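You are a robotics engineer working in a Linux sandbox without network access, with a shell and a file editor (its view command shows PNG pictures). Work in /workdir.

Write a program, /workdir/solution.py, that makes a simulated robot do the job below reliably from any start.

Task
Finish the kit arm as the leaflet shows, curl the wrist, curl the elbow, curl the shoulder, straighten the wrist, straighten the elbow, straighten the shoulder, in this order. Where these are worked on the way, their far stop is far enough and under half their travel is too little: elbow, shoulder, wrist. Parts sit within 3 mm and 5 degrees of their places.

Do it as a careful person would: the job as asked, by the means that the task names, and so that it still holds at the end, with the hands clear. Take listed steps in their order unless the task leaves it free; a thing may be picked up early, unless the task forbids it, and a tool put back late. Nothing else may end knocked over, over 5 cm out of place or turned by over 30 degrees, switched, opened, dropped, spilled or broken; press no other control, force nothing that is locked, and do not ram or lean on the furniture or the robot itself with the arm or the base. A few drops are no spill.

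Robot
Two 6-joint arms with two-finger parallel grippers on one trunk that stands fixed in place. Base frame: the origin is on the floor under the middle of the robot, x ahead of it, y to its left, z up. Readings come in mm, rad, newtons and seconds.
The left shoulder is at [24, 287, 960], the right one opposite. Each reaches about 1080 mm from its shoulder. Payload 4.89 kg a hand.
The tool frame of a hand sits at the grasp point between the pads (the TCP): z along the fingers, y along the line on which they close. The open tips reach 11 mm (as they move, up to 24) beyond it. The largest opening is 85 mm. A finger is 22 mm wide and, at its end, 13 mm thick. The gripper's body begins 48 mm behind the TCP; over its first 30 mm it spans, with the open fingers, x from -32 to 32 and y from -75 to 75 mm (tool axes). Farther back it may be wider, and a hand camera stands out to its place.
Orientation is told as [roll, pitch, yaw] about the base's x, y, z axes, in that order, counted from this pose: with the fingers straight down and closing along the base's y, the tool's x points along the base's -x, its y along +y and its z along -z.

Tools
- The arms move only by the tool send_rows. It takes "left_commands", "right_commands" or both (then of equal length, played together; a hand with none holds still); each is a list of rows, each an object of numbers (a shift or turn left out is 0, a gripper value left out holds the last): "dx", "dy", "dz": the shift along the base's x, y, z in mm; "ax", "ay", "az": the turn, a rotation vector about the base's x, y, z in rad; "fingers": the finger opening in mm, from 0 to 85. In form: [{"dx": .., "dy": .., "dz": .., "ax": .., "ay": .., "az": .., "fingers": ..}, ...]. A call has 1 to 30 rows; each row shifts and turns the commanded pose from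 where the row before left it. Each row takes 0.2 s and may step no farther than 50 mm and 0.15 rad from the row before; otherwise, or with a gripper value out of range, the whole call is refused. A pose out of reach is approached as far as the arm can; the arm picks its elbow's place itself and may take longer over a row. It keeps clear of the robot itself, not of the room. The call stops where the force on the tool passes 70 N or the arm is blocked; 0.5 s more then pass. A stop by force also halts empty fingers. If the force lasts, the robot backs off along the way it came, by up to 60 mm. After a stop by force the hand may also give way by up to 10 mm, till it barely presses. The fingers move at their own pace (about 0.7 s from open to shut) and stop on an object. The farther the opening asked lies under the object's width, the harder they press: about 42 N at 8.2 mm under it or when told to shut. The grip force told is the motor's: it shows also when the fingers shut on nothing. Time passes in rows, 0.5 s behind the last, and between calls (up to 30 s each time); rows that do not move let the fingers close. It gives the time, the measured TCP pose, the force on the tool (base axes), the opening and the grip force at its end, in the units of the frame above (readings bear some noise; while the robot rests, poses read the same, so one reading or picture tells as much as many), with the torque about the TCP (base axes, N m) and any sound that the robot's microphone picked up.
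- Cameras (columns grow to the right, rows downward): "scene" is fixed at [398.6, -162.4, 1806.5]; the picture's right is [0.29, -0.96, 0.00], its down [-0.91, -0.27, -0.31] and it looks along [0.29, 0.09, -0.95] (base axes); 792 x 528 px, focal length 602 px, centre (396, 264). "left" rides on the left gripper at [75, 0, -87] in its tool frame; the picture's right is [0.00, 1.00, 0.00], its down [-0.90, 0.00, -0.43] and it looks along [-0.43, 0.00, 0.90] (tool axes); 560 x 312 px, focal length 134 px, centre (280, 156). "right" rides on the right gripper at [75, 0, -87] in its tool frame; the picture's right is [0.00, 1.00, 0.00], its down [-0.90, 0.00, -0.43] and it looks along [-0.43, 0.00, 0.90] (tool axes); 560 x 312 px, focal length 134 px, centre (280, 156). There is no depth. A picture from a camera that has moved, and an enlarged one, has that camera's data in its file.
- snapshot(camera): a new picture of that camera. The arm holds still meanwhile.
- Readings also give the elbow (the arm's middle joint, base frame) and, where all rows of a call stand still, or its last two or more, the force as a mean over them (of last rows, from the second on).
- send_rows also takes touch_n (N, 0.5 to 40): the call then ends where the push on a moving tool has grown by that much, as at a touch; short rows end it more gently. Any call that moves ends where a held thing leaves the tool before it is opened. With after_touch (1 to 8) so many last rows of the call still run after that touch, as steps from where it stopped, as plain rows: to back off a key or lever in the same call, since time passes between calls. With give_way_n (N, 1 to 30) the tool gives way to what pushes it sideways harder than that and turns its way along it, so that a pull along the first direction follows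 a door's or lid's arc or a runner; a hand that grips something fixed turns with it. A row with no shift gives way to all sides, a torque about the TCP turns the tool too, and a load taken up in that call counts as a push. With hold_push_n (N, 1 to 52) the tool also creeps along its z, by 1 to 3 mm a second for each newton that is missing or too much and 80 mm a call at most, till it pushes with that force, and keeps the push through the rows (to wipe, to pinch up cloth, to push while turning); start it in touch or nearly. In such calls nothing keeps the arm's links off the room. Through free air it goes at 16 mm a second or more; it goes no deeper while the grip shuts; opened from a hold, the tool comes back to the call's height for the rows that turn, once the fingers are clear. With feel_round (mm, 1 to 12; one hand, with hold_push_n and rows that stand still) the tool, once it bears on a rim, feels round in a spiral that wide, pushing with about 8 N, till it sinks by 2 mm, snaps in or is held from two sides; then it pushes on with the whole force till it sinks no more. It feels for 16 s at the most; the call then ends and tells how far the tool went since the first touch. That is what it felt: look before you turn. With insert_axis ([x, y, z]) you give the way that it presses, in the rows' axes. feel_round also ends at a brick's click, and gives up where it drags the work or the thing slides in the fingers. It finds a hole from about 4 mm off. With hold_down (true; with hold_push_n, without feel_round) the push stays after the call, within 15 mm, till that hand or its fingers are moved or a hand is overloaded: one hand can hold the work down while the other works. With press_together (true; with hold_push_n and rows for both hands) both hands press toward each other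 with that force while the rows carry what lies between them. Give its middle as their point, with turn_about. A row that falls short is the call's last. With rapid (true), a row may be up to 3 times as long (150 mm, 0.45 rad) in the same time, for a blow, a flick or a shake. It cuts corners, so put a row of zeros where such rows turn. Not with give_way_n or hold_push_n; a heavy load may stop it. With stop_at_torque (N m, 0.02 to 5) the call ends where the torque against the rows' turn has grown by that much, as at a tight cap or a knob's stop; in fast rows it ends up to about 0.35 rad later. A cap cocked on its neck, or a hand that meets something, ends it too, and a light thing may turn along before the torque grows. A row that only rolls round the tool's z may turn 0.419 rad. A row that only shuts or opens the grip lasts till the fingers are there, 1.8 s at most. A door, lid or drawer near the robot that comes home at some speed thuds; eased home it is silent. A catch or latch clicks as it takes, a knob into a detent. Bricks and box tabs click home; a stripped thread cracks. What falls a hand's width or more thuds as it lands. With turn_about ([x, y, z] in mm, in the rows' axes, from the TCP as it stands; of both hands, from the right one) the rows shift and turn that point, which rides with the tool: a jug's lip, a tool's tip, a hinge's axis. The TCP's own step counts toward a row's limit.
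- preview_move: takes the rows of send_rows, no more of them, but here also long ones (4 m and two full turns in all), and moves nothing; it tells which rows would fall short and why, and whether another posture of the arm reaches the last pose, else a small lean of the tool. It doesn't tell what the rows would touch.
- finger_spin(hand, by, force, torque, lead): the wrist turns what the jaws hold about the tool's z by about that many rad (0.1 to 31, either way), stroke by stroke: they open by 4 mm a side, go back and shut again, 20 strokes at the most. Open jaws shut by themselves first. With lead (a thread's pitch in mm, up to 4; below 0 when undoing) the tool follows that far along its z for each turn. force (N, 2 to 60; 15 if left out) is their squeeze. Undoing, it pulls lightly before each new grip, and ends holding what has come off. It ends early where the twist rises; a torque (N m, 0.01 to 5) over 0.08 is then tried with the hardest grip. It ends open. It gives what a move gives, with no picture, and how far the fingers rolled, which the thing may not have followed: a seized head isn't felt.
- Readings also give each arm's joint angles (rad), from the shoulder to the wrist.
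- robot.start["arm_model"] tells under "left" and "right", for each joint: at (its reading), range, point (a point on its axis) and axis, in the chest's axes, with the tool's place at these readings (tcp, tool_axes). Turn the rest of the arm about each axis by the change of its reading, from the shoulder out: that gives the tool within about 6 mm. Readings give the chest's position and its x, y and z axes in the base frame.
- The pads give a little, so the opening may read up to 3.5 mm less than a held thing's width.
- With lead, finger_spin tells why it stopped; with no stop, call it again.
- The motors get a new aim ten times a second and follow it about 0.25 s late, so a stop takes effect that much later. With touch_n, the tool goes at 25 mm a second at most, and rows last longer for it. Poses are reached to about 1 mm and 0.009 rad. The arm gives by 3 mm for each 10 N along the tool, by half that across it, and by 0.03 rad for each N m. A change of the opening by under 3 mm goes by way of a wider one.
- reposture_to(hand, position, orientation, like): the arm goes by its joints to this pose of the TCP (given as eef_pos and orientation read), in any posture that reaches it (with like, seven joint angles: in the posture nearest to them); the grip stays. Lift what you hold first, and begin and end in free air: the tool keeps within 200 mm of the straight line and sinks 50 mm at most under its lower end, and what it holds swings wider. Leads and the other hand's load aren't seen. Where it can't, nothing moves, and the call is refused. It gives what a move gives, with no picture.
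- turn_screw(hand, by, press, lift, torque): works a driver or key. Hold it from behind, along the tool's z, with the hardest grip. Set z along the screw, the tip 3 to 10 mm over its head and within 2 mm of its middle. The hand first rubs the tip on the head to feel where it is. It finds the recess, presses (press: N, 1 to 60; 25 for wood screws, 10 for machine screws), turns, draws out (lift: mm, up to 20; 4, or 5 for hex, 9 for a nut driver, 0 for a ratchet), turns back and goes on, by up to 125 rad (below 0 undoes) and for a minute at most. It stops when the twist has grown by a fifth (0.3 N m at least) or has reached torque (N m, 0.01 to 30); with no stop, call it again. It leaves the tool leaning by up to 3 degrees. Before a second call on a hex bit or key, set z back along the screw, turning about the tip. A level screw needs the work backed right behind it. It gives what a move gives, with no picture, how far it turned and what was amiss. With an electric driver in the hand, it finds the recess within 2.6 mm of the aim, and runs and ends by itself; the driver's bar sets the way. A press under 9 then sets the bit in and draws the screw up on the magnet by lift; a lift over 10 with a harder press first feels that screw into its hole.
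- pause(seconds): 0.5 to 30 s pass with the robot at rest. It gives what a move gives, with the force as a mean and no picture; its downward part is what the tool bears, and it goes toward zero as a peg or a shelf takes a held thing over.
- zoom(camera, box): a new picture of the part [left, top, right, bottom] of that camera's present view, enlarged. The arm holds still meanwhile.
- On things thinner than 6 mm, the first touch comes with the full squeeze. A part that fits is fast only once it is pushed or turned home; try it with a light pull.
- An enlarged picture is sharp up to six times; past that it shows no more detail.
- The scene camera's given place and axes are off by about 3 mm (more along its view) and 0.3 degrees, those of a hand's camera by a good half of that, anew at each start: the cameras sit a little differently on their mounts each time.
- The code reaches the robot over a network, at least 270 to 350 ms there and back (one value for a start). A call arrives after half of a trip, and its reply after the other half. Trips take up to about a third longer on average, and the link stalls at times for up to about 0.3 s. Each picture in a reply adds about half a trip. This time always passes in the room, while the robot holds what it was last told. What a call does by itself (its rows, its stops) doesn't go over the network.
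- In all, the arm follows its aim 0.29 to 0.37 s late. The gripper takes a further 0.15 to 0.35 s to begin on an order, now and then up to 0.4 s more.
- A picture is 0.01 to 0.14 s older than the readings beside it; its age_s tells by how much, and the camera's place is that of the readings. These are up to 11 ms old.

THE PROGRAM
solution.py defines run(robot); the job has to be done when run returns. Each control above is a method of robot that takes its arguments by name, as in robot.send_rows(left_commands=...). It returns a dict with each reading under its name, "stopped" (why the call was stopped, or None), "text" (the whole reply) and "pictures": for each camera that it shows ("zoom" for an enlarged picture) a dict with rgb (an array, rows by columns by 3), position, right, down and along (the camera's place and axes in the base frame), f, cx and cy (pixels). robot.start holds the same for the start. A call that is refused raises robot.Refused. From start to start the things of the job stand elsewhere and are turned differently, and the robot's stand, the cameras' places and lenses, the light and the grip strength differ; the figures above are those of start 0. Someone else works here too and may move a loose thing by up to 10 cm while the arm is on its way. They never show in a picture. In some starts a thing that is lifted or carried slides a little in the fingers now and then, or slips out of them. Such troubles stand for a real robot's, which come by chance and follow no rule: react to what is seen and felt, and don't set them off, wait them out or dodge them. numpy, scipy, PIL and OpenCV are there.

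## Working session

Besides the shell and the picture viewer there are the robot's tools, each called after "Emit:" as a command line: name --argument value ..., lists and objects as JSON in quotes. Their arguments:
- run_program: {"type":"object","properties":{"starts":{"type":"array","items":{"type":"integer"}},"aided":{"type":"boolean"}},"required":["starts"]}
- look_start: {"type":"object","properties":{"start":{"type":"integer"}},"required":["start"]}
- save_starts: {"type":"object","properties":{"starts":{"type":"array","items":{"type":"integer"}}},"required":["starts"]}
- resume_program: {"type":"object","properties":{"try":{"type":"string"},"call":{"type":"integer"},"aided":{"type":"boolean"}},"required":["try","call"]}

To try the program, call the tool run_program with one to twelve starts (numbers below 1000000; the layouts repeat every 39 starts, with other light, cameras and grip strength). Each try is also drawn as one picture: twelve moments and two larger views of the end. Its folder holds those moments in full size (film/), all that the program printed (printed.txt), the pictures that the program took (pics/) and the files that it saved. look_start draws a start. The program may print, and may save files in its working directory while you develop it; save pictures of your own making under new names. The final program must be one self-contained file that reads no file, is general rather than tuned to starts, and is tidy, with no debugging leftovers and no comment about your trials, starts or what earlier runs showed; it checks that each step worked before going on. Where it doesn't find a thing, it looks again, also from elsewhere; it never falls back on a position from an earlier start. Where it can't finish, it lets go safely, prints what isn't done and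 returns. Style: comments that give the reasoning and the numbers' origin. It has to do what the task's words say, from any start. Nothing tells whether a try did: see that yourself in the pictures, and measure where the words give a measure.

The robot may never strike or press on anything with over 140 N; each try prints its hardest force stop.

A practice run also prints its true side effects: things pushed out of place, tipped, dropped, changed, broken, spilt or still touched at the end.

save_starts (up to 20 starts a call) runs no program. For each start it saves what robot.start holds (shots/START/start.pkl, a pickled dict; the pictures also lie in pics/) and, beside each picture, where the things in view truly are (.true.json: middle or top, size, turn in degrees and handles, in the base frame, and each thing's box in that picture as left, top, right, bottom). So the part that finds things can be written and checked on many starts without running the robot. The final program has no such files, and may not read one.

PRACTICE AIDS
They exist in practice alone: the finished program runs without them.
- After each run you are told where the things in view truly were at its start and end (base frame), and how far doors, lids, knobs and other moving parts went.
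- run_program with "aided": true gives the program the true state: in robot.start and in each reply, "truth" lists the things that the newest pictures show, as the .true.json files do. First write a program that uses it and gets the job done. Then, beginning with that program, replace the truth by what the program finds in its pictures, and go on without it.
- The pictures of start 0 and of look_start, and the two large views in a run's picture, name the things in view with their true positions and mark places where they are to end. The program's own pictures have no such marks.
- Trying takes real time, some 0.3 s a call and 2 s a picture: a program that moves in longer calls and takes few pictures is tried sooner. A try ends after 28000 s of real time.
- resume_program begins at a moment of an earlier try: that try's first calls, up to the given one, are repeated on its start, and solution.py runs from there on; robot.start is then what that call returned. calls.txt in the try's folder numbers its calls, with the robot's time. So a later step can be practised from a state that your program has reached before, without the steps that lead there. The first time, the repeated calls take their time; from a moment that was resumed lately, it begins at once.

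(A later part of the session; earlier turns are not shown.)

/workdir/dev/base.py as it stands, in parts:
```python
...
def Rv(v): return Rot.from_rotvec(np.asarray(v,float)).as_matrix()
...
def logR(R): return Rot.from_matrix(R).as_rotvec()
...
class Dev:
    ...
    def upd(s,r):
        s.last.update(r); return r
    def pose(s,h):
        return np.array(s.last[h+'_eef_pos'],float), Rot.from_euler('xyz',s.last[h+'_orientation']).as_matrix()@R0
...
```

View /tmp/v1.png

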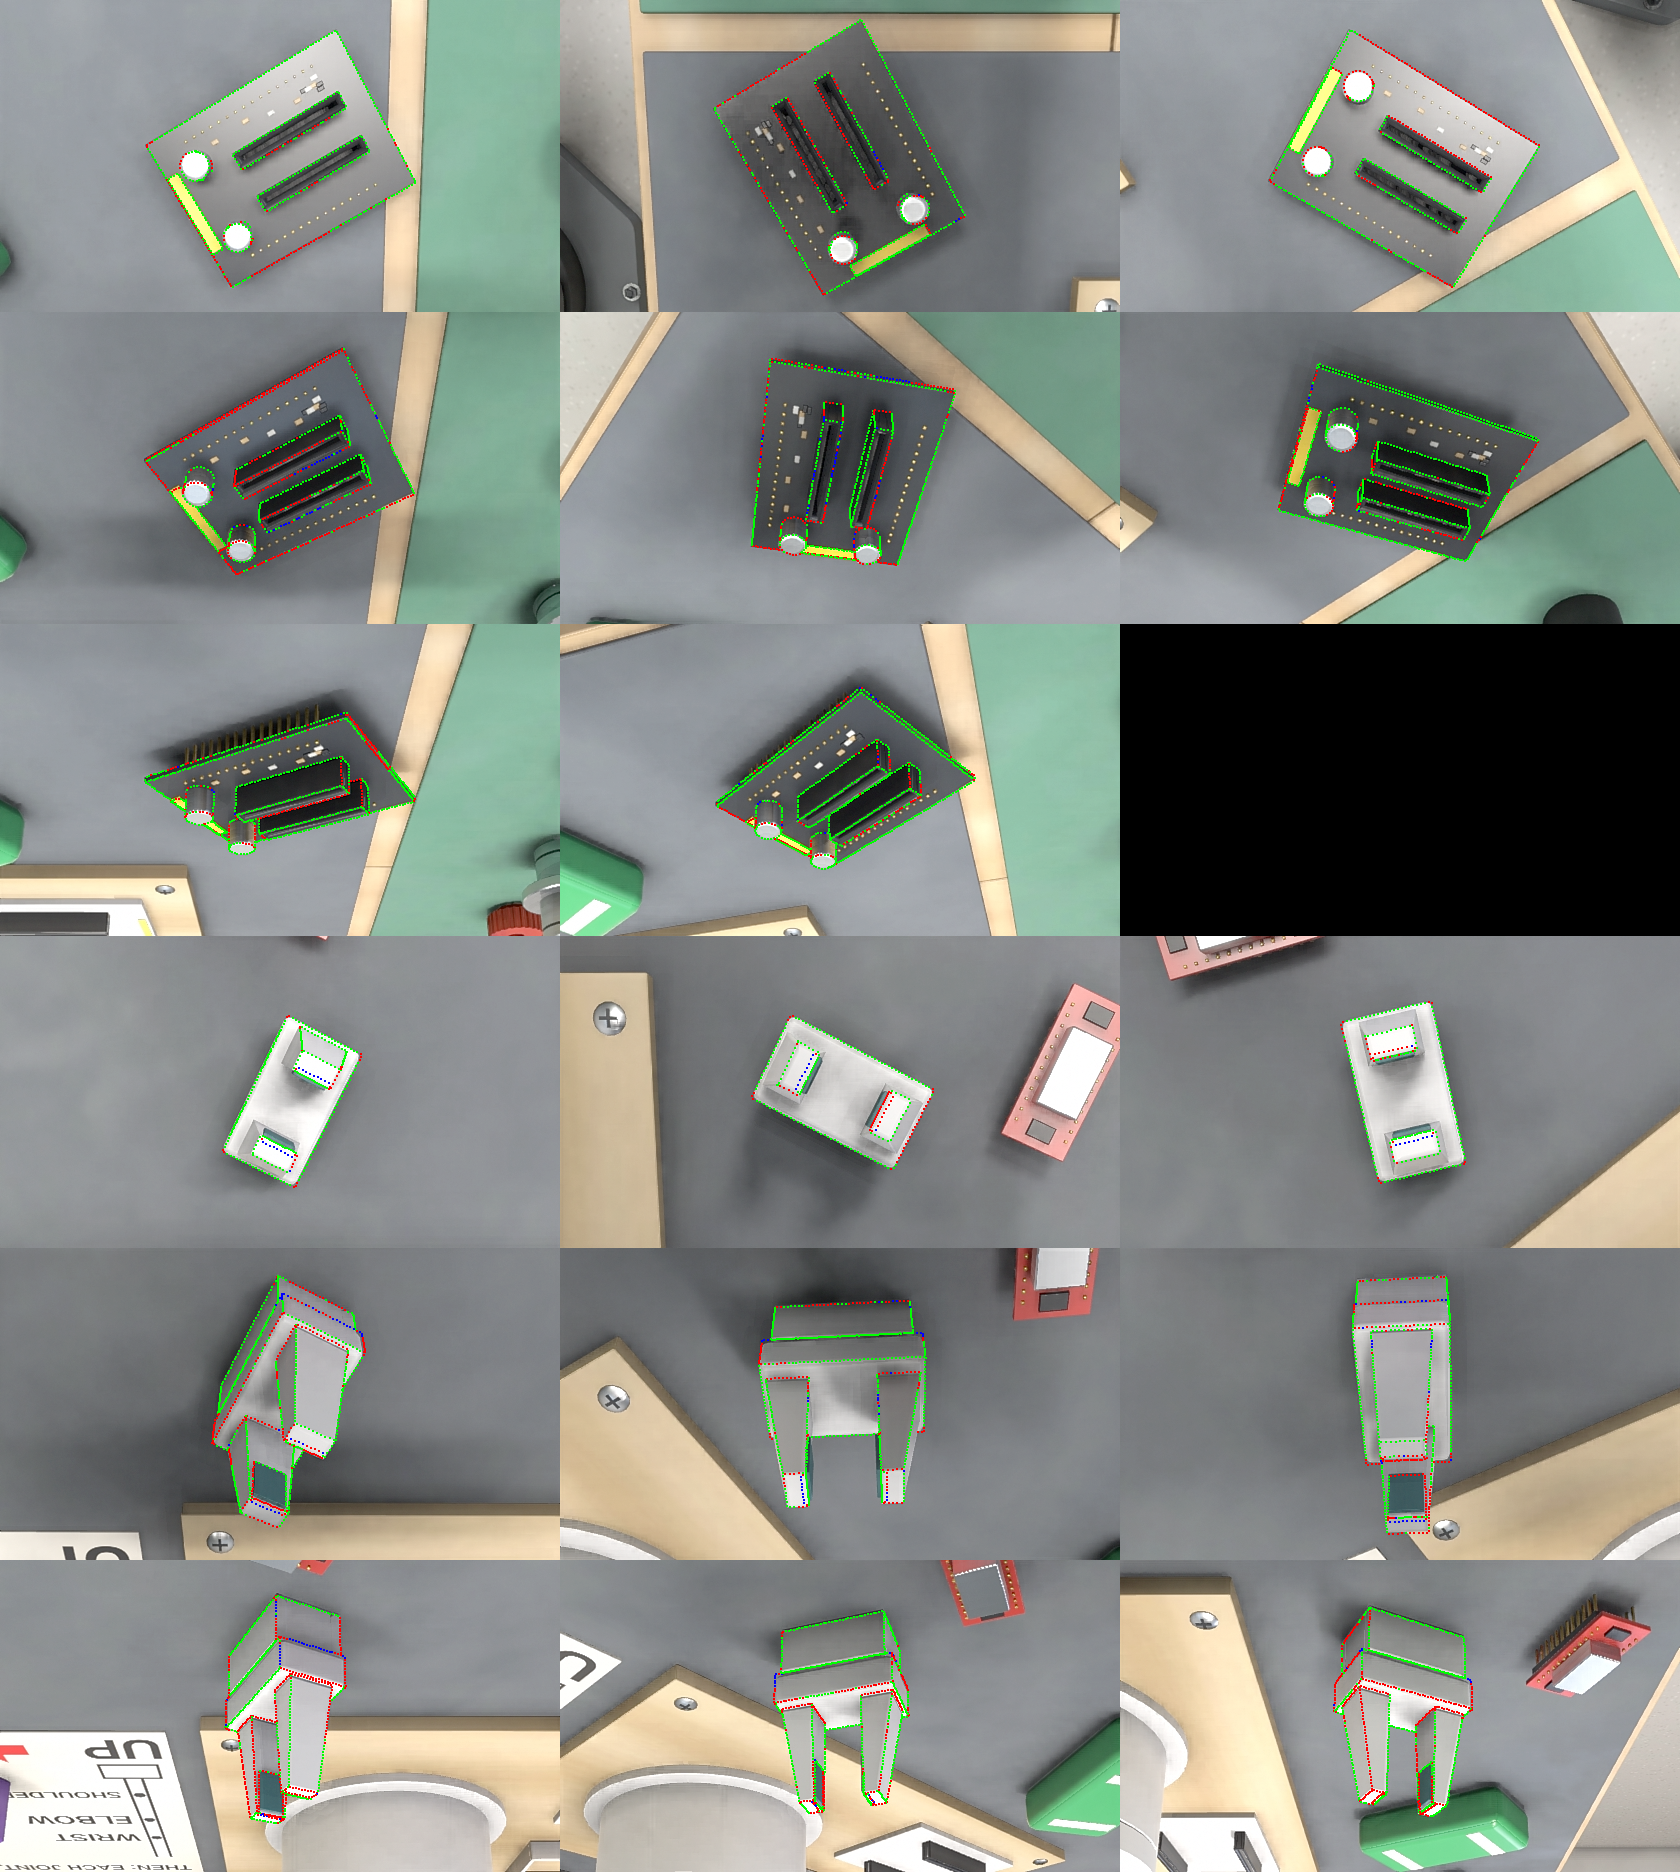

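```bash
cd /workdir/dev; cat > e4.py <<'E'
def run(robot):
    d=Dev(robot); h='left'
    cp,cR=d.pose(h)
    def go(dp=(0,0,0),w=(0,0,0),n=1,tail=0,tag='',**kw):
        nonlocal cp,cR
        row=dict(dx=dp[0]/n,dy=dp[1]/n,dz=dp[2]/n,ax=w[0]/n,ay=w[1]/n,az=w[2]/n)
        r=d.upd(robot.send_rows(left_commands=[row]*n+[{'dx':0}]*tail,**kw))
        cp=cp+dp; cR=Rv(w)@cR
        p,R=d.pose(h)
        print(tag,dp,w,n,tail,'err',np.round(p-cp,2),np.round(logR(R@cR.T)*1e3,1),r['t'],r['stopped'])
    def wait():
        r=d.upd(robot.pause(seconds=.5)); p,R=d.pose(h)
        print('   pause err',np.round(p-cp,2),np.round(logR(R@cR.T)*1e3,1),r['t'])
    go((50,-60,-280),(0,0,-1.2),n=12); wait(); wait()
    go(); go()
    for i in range(6): go((.3,0,0))
    for i in range(6): go((-.2,.2,0))
    for i in range(6): go((0,0,0),(.003,0,0))
    for i in range(6): go((0,0,0),(0,0,.003))
    for i in range(6): go((0,0,-3),(0,.003,0))
    for i in range(4): go((0,0,-10),n=5)
    for i in range(3):
        go((0,0,40),n=1); wait(); go((0,0,-40),n=8);wait()
    for i in range(3):
        go((30,20,10),(.05,.1,.1),n=2,tail=2); wait(); go((-30,-20,-10),(-.05,-.1,-.1),n=2,tail=2);wait()
    go((0,0,-10),n=5,touch_n=5,tag='touch');go((0,0,-10),n=2,touch_n=5,tag='touch');go((0,0,20),n=2)
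    print(d.last['text'])
E
cat base.py e4.py > ../solution.py
```

```text
(no output)
```

Emit:
run_program --starts '[12]' --aided true

```text
start 12: the program ran to its end; ended at 100 s after 66 calls; force stops 0; side effects: none; picture: runs/007_start12/film.png
truly, at the start (base frame, mm): green battery pack middle [517.0, 83.0, 751.0], turned -150.0 degrees; black servo board middle [508.0, 194.0, 751.0], turned 120.0 degrees; red receiver stick middle [483.0, -47.0, 750.0], turned 65.0 degrees; purple claw servo middle [619.0, -159.0, 759.0], turned 32.0 degrees; white claw middle [534.0, -43.0, 768.0], turned -27.0 degrees; wrist middle [658.0, 0.0, 997.0], turned to 0.0 degrees (shut 0.0, open 50.0); elbow middle [658.0, 0.0, 948.0], turned to 0.0 degrees (shut 0.0, open 80.0); shoulder middle [658.0, 0.0, 872.0], turned to 0.0 degrees (shut 0.0, open 30.0); flanged rod bearing middle [563.0, 291.0, 760.0], turned -90.0 degrees; black bump stop middle [503.0, 291.0, 750.0], turned -90.0 degrees; flanged rod bearing middle [563.0, 353.0, 760.0], turned -90.0 degrees; black bump stop middle [503.0, 353.0, 750.0], turned -90.0 degrees
truly, at the end (base frame, mm): green battery pack middle [517.0, 83.0, 751.0], turned -150.0 degrees; black servo board middle [508.0, 194.0, 751.0], turned 120.0 degrees; red receiver stick middle [483.0, -47.0, 750.0], turned 65.0 degrees; purple claw servo middle [619.0, -159.0, 759.0], turned 32.0 degrees; white claw middle [534.0, -43.0, 768.0], turned -27.0 degrees; wrist middle [658.0, 0.0, 997.0], turned to 0.0 degrees (shut 0.0, open 50.0); elbow middle [658.0, 0.0, 948.0], turned to 0.0 degrees (shut 0.0, open 80.0); shoulder middle [658.0, 0.0, 872.0], turned to 0.0 degrees (shut 0.0, open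 30.0); flanged rod bearing middle [563.0, 291.0, 760.0], turned -90.0 degrees; black bump stop middle [503.0, 291.0, 750.0], turned -90.0 degrees; blue micro servo middle [683.0, 291.0, 758.0], turned -90.0 degrees; flanged rod bearing middle [563.0, 353.0, 760.0], turned -90.0 degrees; black bump stop middle [503.0, 353.0, 750.0], turned -90.0 degrees; limit switch module middle [683.0, 353.0, 755.0], turned -90.0 degrees; flanged rod bearing middle [563.0, 415.0, 760.0], turned -90.0 degrees; black bump stop middle [503.0, 415.0, 750.0], turned -90.0 degrees
truly, parts that move: wrist turns from 0 (shut) to 50 (open) degrees: 0 at the start, 0 to 0 on the way, 0 at the end; elbow turns from 0 (shut) to 80 (open) degrees: 0 at the start, 0 to 0 on the way, 0 at the end; shoulder turns from 0 (shut) to 30 (open) degrees: 0 at the start, 0 to 0 on the way, 0 at the end
 -1.4] [-0.3  1.9 -4.7] 56.5 None
   pause err [ 0.2 -0.8 -1.3] [ 0.8  4.5 -4.6] 57.8
 (0, 0, -40) (0, 0, 0) 8 0 err [-0.2  1.1  0.4] [ 0.8  4.5 -4.6] 60.5 None
   pause err [-0.3  1.1  0.5] [ 0.8  4.5 -4.6] 61.9
 (0, 0, 40) (0, 0, 0) 1 0 err [ 1.8  0.3 -0.5] [ 0.6  2.3 -4.7] 63.1 None
   pause err [1.7 0.  0.1] [ 0.8  4.5 -4.6] 64.4
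 (0, 0, -40) (0, 0, 0) 8 0 err [ 0.6 -0.3  0.7] [ 0.8  4.5 -4.6] 67.1 None
   pause err [ 0.6 -0.3  0.7] [ 0.8  4.5 -4.6] 68.5
 (0, 0, 40) (0, 0, 0) 1 0 err [-1.9  0.9  1.2] [ 0.6  2.3 -4.7] 69.7 None
   pause err [-1.9  0.9  1.2] [ 0.8  4.5 -4.6] 71.1
 (0, 0, -40) (0, 0, 0) 8 0 err [0.2 1.2 0.2] [ 0.8  4.5 -4.6] 73.8 None
   pause err [0.2 1.2 0.3] [ 0.8  4.5 -4.6] 75.1
 (30, 20, 10) (0.05, 0.1, 0.1) 2 2 err [-1.3  0.5  1.4] [-2.1  1.4 -0.9] 77.0 None
   pause err [-1.4  0.4  1.5] [-1.1 -0.3 -0.1] 78.3
 (-30, -20, -10) (-0.05, -0.1, -0.1) 2 2 err [1.  0.1 0.7] [-0.3  1.9  0.3] 80.2 None
   pause err [1.1 0.2 0.7] [0.8 4.5 0.4] 81.5
 (30, 20, 10) (0.05, 0.1, 0.1) 2 2 err [1.8 1.2 1. ] [-2.1  1.4  1.1] 83.4 None
   pause err [1.7 1.1 1. ] [-2.1  1.4  1.1] 84.8
 (-30, -20, -10) (-0.05, -0.1, -0.1) 2 2 err [ 2.   0.8 -0.6] [-1.3  1.5 -4.7] 86.7 None
   pause err [ 2.1  0.8 -0.6] [-1.3  1.5 -4.7] 88.0
 (30, 20, 10) (0.05, 0.1, 0.1) 2 2 err [1.  0.8 0. ] [-1.1 -0.3 -4.1] 89.8 None
   pause err [0.9 0.6 0. ] [-1.1 -0.3 -4.1] 91.2
 (-30, -20, -10) (-0.05, -0.1, -0.1) 2 2 err [ 1.9 -0.3  1.6] [ 0.8 -0.9 -0.7] 93.0 None
   pause err [ 1.9 -0.3  1.6] [ 2.7 -0.1 -0.7] 94.4
touch (0, 0, -10) (0, 0, 0) 5 0 err [0.4 0.2 0.6] [ 2.7 -0.1 -0.7] 96.5 None
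touch (0, 0, -10) (0, 0, 0) 2 0 err [0.4 0.  1.2] [ 2.7 -0.1 -0.7] 98.0 None
 (0, 0, 20) (0, 0, 0) 2 0 err [0.1 0.  0.5] [ 1.7 -0.5 -1.7] 99.5 None
t: 99.5
left_eef_pos: [560.5, 173.9, 845.6]
left_orientation: [-0.009, 0.025, -1.184]
left_wrist_force: [0.2, 0.4, -0.4]
left_ft_torque: [-0.01, -0.02, 0.01]
left_finger_gap: 85.4
left_grip_force: 0.1
left_joint angles: [0.222, 0.382, 0.0, 1.93, 2.29, 1.587, -0.962]
left_elbow: [215.0, 374.7, 1354.5]
right_eef_pos: [523.4, -200.4, 1178.7]
right_orientation: [0.0, 0.0, 0.0]
right_wrist_force: [-0.5, 0.3, -0.1]
right_ft_torque: [-0.01, 0.01, 0.02]
right_finger_gap: 85.1
right_grip_force: 0.0
right_joint angles: [0.178, 0.01, 0.0, 1.47, 1.48, 1.571, 0.178]
right_elbow: [63.2, -414.9, 1385.5]
left joints allow a turn about the tool's z of: [2.094, -4.014]
chest position: [0.0, 0.1, 959.8]
chest axes: [[1.0, 0.0, 0.0], [0.0, 1.0, 0.0], [0.0, 0.0, 1.0]]
```

```bash
cd /workdir; cat runs/007_start12/printed.txt
```

```text
 (50, -60, -280) (0, 0, -1.2) 12 0 err [0.  0.4 2.1] [-2.6  1.1 -1. ] 3.4 None
   pause err [-0.1  0.5  2.2] [-3.5  0.8 -1. ] 4.8
   pause err [-0.1  0.5  2.1] [-3.5  0.8 -1. ] 6.1
 (0, 0, 0) (0, 0, 0) 1 0 err [0.  0.5 2.1] [-3.5  0.8 -1. ] 7.3 None
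 (0, 0, 0) (0, 0, 0) 1 0 err [-0.1  0.5  2.1] [-3.5  0.8 -1. ] 8.6 None
 (0.3, 0, 0) (0, 0, 0) 1 0 err [0.4 1.1 2.2] [-2.6  1.1 -1. ] 9.9 None
 (0.3, 0, 0) (0, 0, 0) 1 0 err [ 0.7 -0.1  1.1] [-2.6  1.1 -1. ] 11.2 None
 (0.3, 0, 0) (0, 0, 0) 1 0 err [1.1 0.4 0.9] [-2.6  1.1  1. ] 12.4 None
 (0.3, 0, 0) (0, 0, 0) 1 0 err [0.8 0.4 1. ] [-3.5  0.8 -1. ] 13.6 None
 (0.3, 0, 0) (0, 0, 0) 1 0 err [0.5 0.4 1. ] [-3.5  0.8 -1. ] 15.0 None
 (0.3, 0, 0) (0, 0, 0) 1 0 err [0.2 0.4 1. ] [-3.5  0.8 -1. ] 16.3 None
 (-0.2, 0.2, 0) (0, 0, 0) 1 0 err [0.4 0.2 1. ] [-3.5  0.8 -1. ] 17.6 None
 (-0.2, 0.2, 0) (0, 0, 0) 1 0 err [0.6 0.  1. ] [-3.5  0.8 -1. ] 18.9 None
 (-0.2, 0.2, 0) (0, 0, 0) 1 0 err [0.2 0.9 1.2] [-3.5  0.8 -1. ] 20.2 None
 (-0.2, 0.2, 0) (0, 0, 0) 1 0 err [0.5 0.7 1.1] [-3.5  0.8 -1. ] 21.4 None
 (-0.2, 0.2, 0) (0, 0, 0) 1 0 err [ 0.8  0.4 -0.1] [-3.5  0.8 -1. ] 22.7 None
 (-0.2, 0.2, 0) (0, 0, 0) 1 0 err [0.5 1.  1.1] [-3.5  0.8  1. ] 24.0 None
 (0, 0, 0) (0.003, 0, 0) 1 0 err [0.6 1.  1.1] [-6.5  0.8 -1. ] 25.3 None
 (0, 0, 0) (0.003, 0, 0) 1 0 err [1.  0.1 0.2] [-0.2  4.4 -1. ] 26.6 None
 (0, 0, 0) (0.003, 0, 0) 1 0 err [1.  0.  0.2] [-5.1  3.7 -1. ] 27.9 None
 (0, 0, 0) (0.003, 0, 0) 1 0 err [1.  0.  0.2] [ 2.9  0.4 -1. ] 29.1 None
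 (0, 0, 0) (0.003, 0, 0) 1 0 err [1.  0.1 0.2] [-2.7  1.6 -1. ] 30.4 None
 (0, 0, 0) (0.003, 0, 0) 1 0 err [1.  0.1 0.2] [-5.7  1.6 -1. ] 31.6 None
 (0, 0, 0) (0, 0, 0.003) 1 0 err [0.5 1.1 0.4] [-5.7  1.5 -4. ] 33.0 None
 (0, 0, 0) (0, 0, 0.003) 1 0 err [0.4 0.9 0.3] [0.8 4.1 0. ] 34.2 None
 (0, 0, 0) (0, 0, 0.003) 1 0 err [0.5 1.  0.4] [ 0.2  2.8 -3. ] 35.5 None
 (0, 0, 0) (0, 0, 0.003) 1 0 err [ 0.8 -0.1  0.2] [-0.2  3.7  3. ] 36.8 None
 (0, 0, 0) (0, 0, 0.003) 1 0 err [0.9 0.  0.2] [-0.2  3.7  0. ] 38.0 None
 (0, 0, 0) (0, 0, 0.003) 1 0 err [0.9 0.  0.2] [-0.2  3.7 -3. ] 39.2 None
 (0, 0, -3) (0, 0.003, 0) 1 0 err [-0.4  0.7  0.3] [-0.2  0.7 -3. ] 40.5 None
 (0, 0, -3) (0, 0.003, 0) 1 0 err [0.  1.  0.8] [-0.2 -2.3 -3. ] 41.8 None
 (0, 0, -3) (0, 0.003, 0) 1 0 err [-0.4 -0.6  0.2] [-0.2 -5.3 -3. ] 43.1 None
 (0, 0, -3) (0, 0.003, 0) 1 0 err [0.2 0.9 0.5] [-4.2 -1.2 -2.8] 44.3 None
 (0, 0, -3) (0, 0.003, 0) 1 0 err [0.2 0.6 0.5] [-4.2 -4.2 -2.8] 45.7 None
 (0, 0, -3) (0, 0.003, 0) 1 0 err [0.1 0.4 0.3] [ 1.7  4.9 -4.6] 47.0 None
 (0, 0, -10) (0, 0, 0) 5 0 err [0.2 0.8 2.5] [ 1.7  4.9 -4.6] 49.0 None
 (0, 0, -10) (0, 0, 0) 5 0 err [1.  1.2 0.8] [ 1.7  4.9 -2.6] 51.1 None
 (0, 0, -10) (0, 0, 0) 5 0 err [0.8 0.1 0. ] [ 1.7  4.9 -4.6] 53.2 None
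 (0, 0, -10) (0, 0, 0) 5 0 err [ 0.5 -0.2  1.1] [ 1.7  4.9 -4.6] 55.2 None
 (0, 0, 40) (0, 0, 0) 1 0 err [ 0.1 -0.9 -1.4] [-0.3  1.9 -4.7] 56.5 None
   pause err [ 0.2 -0.8 -1.3] [ 0.8  4.5 -4.6] 57.8
 (0, 0, -40) (0, 0, 0) 8 0 err [-0.2  1.1  0.4] [ 0.8  4.5 -4.6] 60.5 None
   pause err [-0.3  1.1  0.5] [ 0.8  4.5 -4.6] 61.9
 (0, 0, 40) (0, 0, 0) 1 0 err [ 1.8  0.3 -0.5] [ 0.6  2.3 -4.7] 63.1 None
   pause err [1.7 0.  0.1] [ 0.8  4.5 -4.6] 64.4
 (0, 0, -40) (0, 0, 0) 8 0 err [ 0.6 -0.3  0.7] [ 0.8  4.5 -4.6] 67.1 None
   pause err [ 0.6 -0.3  0.7] [ 0.8  4.5 -4.6] 68.5
 (0, 0, 40) (0, 0, 0) 1 0 err [-1.9  0.9  1.2] [ 0.6  2.3 -4.7] 69.7 None
   pause err [-1.9  0.9  1.2] [ 0.8  4.5 -4.6] 71.1
 (0, 0, -40) (0, 0, 0) 8 0 err [0.2 1.2 0.2] [ 0.8  4.5 -4.6] 73.8 None
   pause err [0.2 1.2 0.3] [ 0.8  4.5 -4.6] 75.1
 (30, 20, 10) (0.05, 0.1, 0.1) 2 2 err [-1.3  0.5  1.4] [-2.1  1.4 -0.9] 77.0 None
   pause err [-1.4  0.4  1.5] [-1.1 -0.3 -0.1] 78.3
 (-30, -20, -10) (-0.05, -0.1, -0.1) 2 2 err [1.  0.1 0.7] [-0.3  1.9  0.3] 80.2 None
   pause err [1.1 0.2 0.7] [0.8 4.5 0.4] 81.5
 (30, 20, 10) (0.05, 0.1, 0.1) 2 2 err [1.8 1.2 1. ] [-2.1  1.4  1.1] 83.4 None
   pause err [1.7 1.1 1. ] [-2.1  1.4  1.1] 84.8
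 (-30, -20, -10) (-0.05, -0.1, -0.1) 2 2 err [ 2.   0.8 -0.6] [-1.3  1.5 -4.7] 86.7 None
   pause err [ 2.1  0.8 -0.6] [-1.3  1.5 -4.7] 88.0
 (30, 20, 10) (0.05, 0.1, 0.1) 2 2 err [1.  0.8 0. ] [-1.1 -0.3 -4.1] 89.8 None
   pause err [0.9 0.6 0. ] [-1.1 -0.3 -4.1] 91.2
 (-30, -20, -10) (-0.05, -0.1, -0.1) 2 2 err [ 1.9 -0.3  1.6] [ 0.8 -0.9 -0.7] 93.0 None
   pause err [ 1.9 -0.3  1.6] [ 2.7 -0.1 -0.7] 94.4
touch (0, 0, -10) (0, 0, 0) 5 0 err [0.4 0.2 0.6] [ 2.7 -0.1 -0.7] 96.5 None
touch (0, 0, -10) (0, 0, 0) 2 0 err [0.4 0.  1.2] [ 2.7 -0.1 -0.7] 98.0 None
 (0, 0, 20) (0, 0, 0) 2 0 err [0.1 0.  0.5] [ 1.7 -0.5 -1.7] 99.5 None
t: 99.5
left_eef_pos: [560.5, 173.9, 845.6]
left_orientation: [-0.009, 0.025, -1.184]
left_wrist_force: [0.2, 0.4, -0.4]
left_ft_torque: [-0.01, -0.02, 0.01]
left_finger_gap: 85.4
left_grip_force: 0.1
left_joint angles: [0.222, 0.382, 0.0, 1.93, 2.29, 1.587, -0.962]
left_elbow: [215.0, 374.7, 1354.5]
right_eef_pos: [523.4, -200.4, 1178.7]
right_orientation: [0.0, 0.0, 0.0]
right_wrist_force: [-0.5, 0.3, -0.1]
right_ft_torque: [-0.01, 0.01, 0.02]
right_finger_gap: 85.1
right_grip_force: 0.0
right_joint angles: [0.178, 0.01, 0.0, 1.47, 1.48, 1.571, 0.178]
right_elbow: [63.2, -414.9, 1385.5]
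left joints allow a turn about the tool's z of: [2.094, -4.014]
chest position: [0.0, 0.1, 959.8]
chest axes: [[1.0, 0.0, 0.0], [0.0, 1.0, 0.0], [0.0, 0.0, 1.0]]
```

```bash
cd /workdir/dev; cat > e5.py <<'E'
def run(robot):
    d=Dev(robot); h='left'
    cp,cR=d.pose(h); log=[]
    def go(dp=(0,0,0),w=(0,0,0),n=1,tail=0,tag='',**kw):
        nonlocal cp,cR
        row=dict(dx=dp[0]/n,dy=dp[1]/n,dz=dp[2]/n,ax=w[0]/n,ay=w[1]/n,az=w[2]/n)
        r=d.upd(robot.send_rows(left_commands=[row]*n+[{'dx':0}]*tail,**kw))
        cp=cp+dp; cR=Rv(w)@cR
        p,R=d.pose(h)
        log.append((tag,cp,cR,p,R,r['left_joint angles']))
    go((50,-60,-280),(0,0,-1.2),n=12,tag='go')
    for i in range(25): go((.25,0,0),tag='x+')
    for i in range(25): go((-.25,0,0),tag='x-')
    for i in range(25): go((0,0,-.4),tag='z-')
    for i in range(20): go((0,0,-.4),tag='z-touch',touch_n=5)
    for i in range(20): go((0,.25,0),tag='y+touch',touch_n=5)
    for i in range(15): go((0,0,-.4),tag='z-give',give_way_n=5)
    for i in range(15): go((0,0,0),(0,.0015,0),tag='ry')
    pickle.dump(log,open('log.pkl','wb'))
E
cat base.py e5.py > ../solution.py
```

```text
(no output)
```

Emit:
run_program --starts '[12]'

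```text
start 12: the program ran to its end; ended at 187 s after 146 calls; force stops 0; side effects: none; picture: runs/008_start12/film.png
truly, at the start (base frame, mm): green battery pack middle [517.0, 83.0, 751.0], turned -150.0 degrees; black servo board middle [508.0, 194.0, 751.0], turned 120.0 degrees; red receiver stick middle [483.0, -47.0, 750.0], turned 65.0 degrees; purple claw servo middle [619.0, -159.0, 759.0], turned 32.0 degrees; white claw middle [534.0, -43.0, 768.0], turned -27.0 degrees; wrist middle [658.0, 0.0, 997.0], turned to 0.0 degrees (shut 0.0, open 50.0); elbow middle [658.0, 0.0, 948.0], turned to 0.0 degrees (shut 0.0, open 80.0); shoulder middle [658.0, 0.0, 872.0], turned to 0.0 degrees (shut 0.0, open 30.0); flanged rod bearing middle [563.0, 291.0, 760.0], turned -90.0 degrees; black bump stop middle [503.0, 291.0, 750.0], turned -90.0 degrees; flanged rod bearing middle [563.0, 353.0, 760.0], turned -90.0 degrees; black bump stop middle [503.0, 353.0, 750.0], turned -90.0 degrees
truly, at the end (base frame, mm): green battery pack middle [517.0, 83.0, 751.0], turned -150.0 degrees; black servo board middle [508.0, 194.0, 751.0], turned 120.0 degrees; red receiver stick middle [483.0, -47.0, 750.0], turned 65.0 degrees; purple claw servo middle [619.0, -159.0, 759.0], turned 32.0 degrees; white claw middle [534.0, -43.0, 768.0], turned -27.0 degrees; wrist middle [658.0, 0.0, 997.0], turned to 0.0 degrees (shut 0.0, open 50.0); elbow middle [658.0, 0.0, 948.0], turned to 0.0 degrees (shut 0.0, open 80.0); shoulder middle [658.0, 0.0, 872.0], turned to 0.0 degrees (shut 0.0, open 30.0); flanged rod bearing middle [563.0, 291.0, 760.0], turned -90.0 degrees; black bump stop middle [503.0, 291.0, 750.0], turned -90.0 degrees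; red thumb nut middle [623.0, 291.0, 748.0], turned 90.0 degrees; blue micro servo middle [683.0, 291.0, 758.0], turned -90.0 degrees; flanged rod bearing middle [563.0, 353.0, 760.0], turned -90.0 degrees; black bump stop middle [503.0, 353.0, 750.0], turned -90.0 degrees; flanged rod bearing middle [563.0, 415.0, 760.0], turned -90.0 degrees; black bump stop middle [503.0, 415.0, 750.0], turned -90.0 degrees
truly, parts that move: wrist turns from 0 (shut) to 50 (open) degrees: 0 at the start, 0 to 0 on the way, 0 at the end; elbow turns from 0 (shut) to 80 (open) degrees: 0 at the start, 0 to 0 on the way, 0 at the end; shoulder turns from 0 (shut) to 30 (open) degrees: 0 at the start, 0 to 0 on the way, 0 at the end
```

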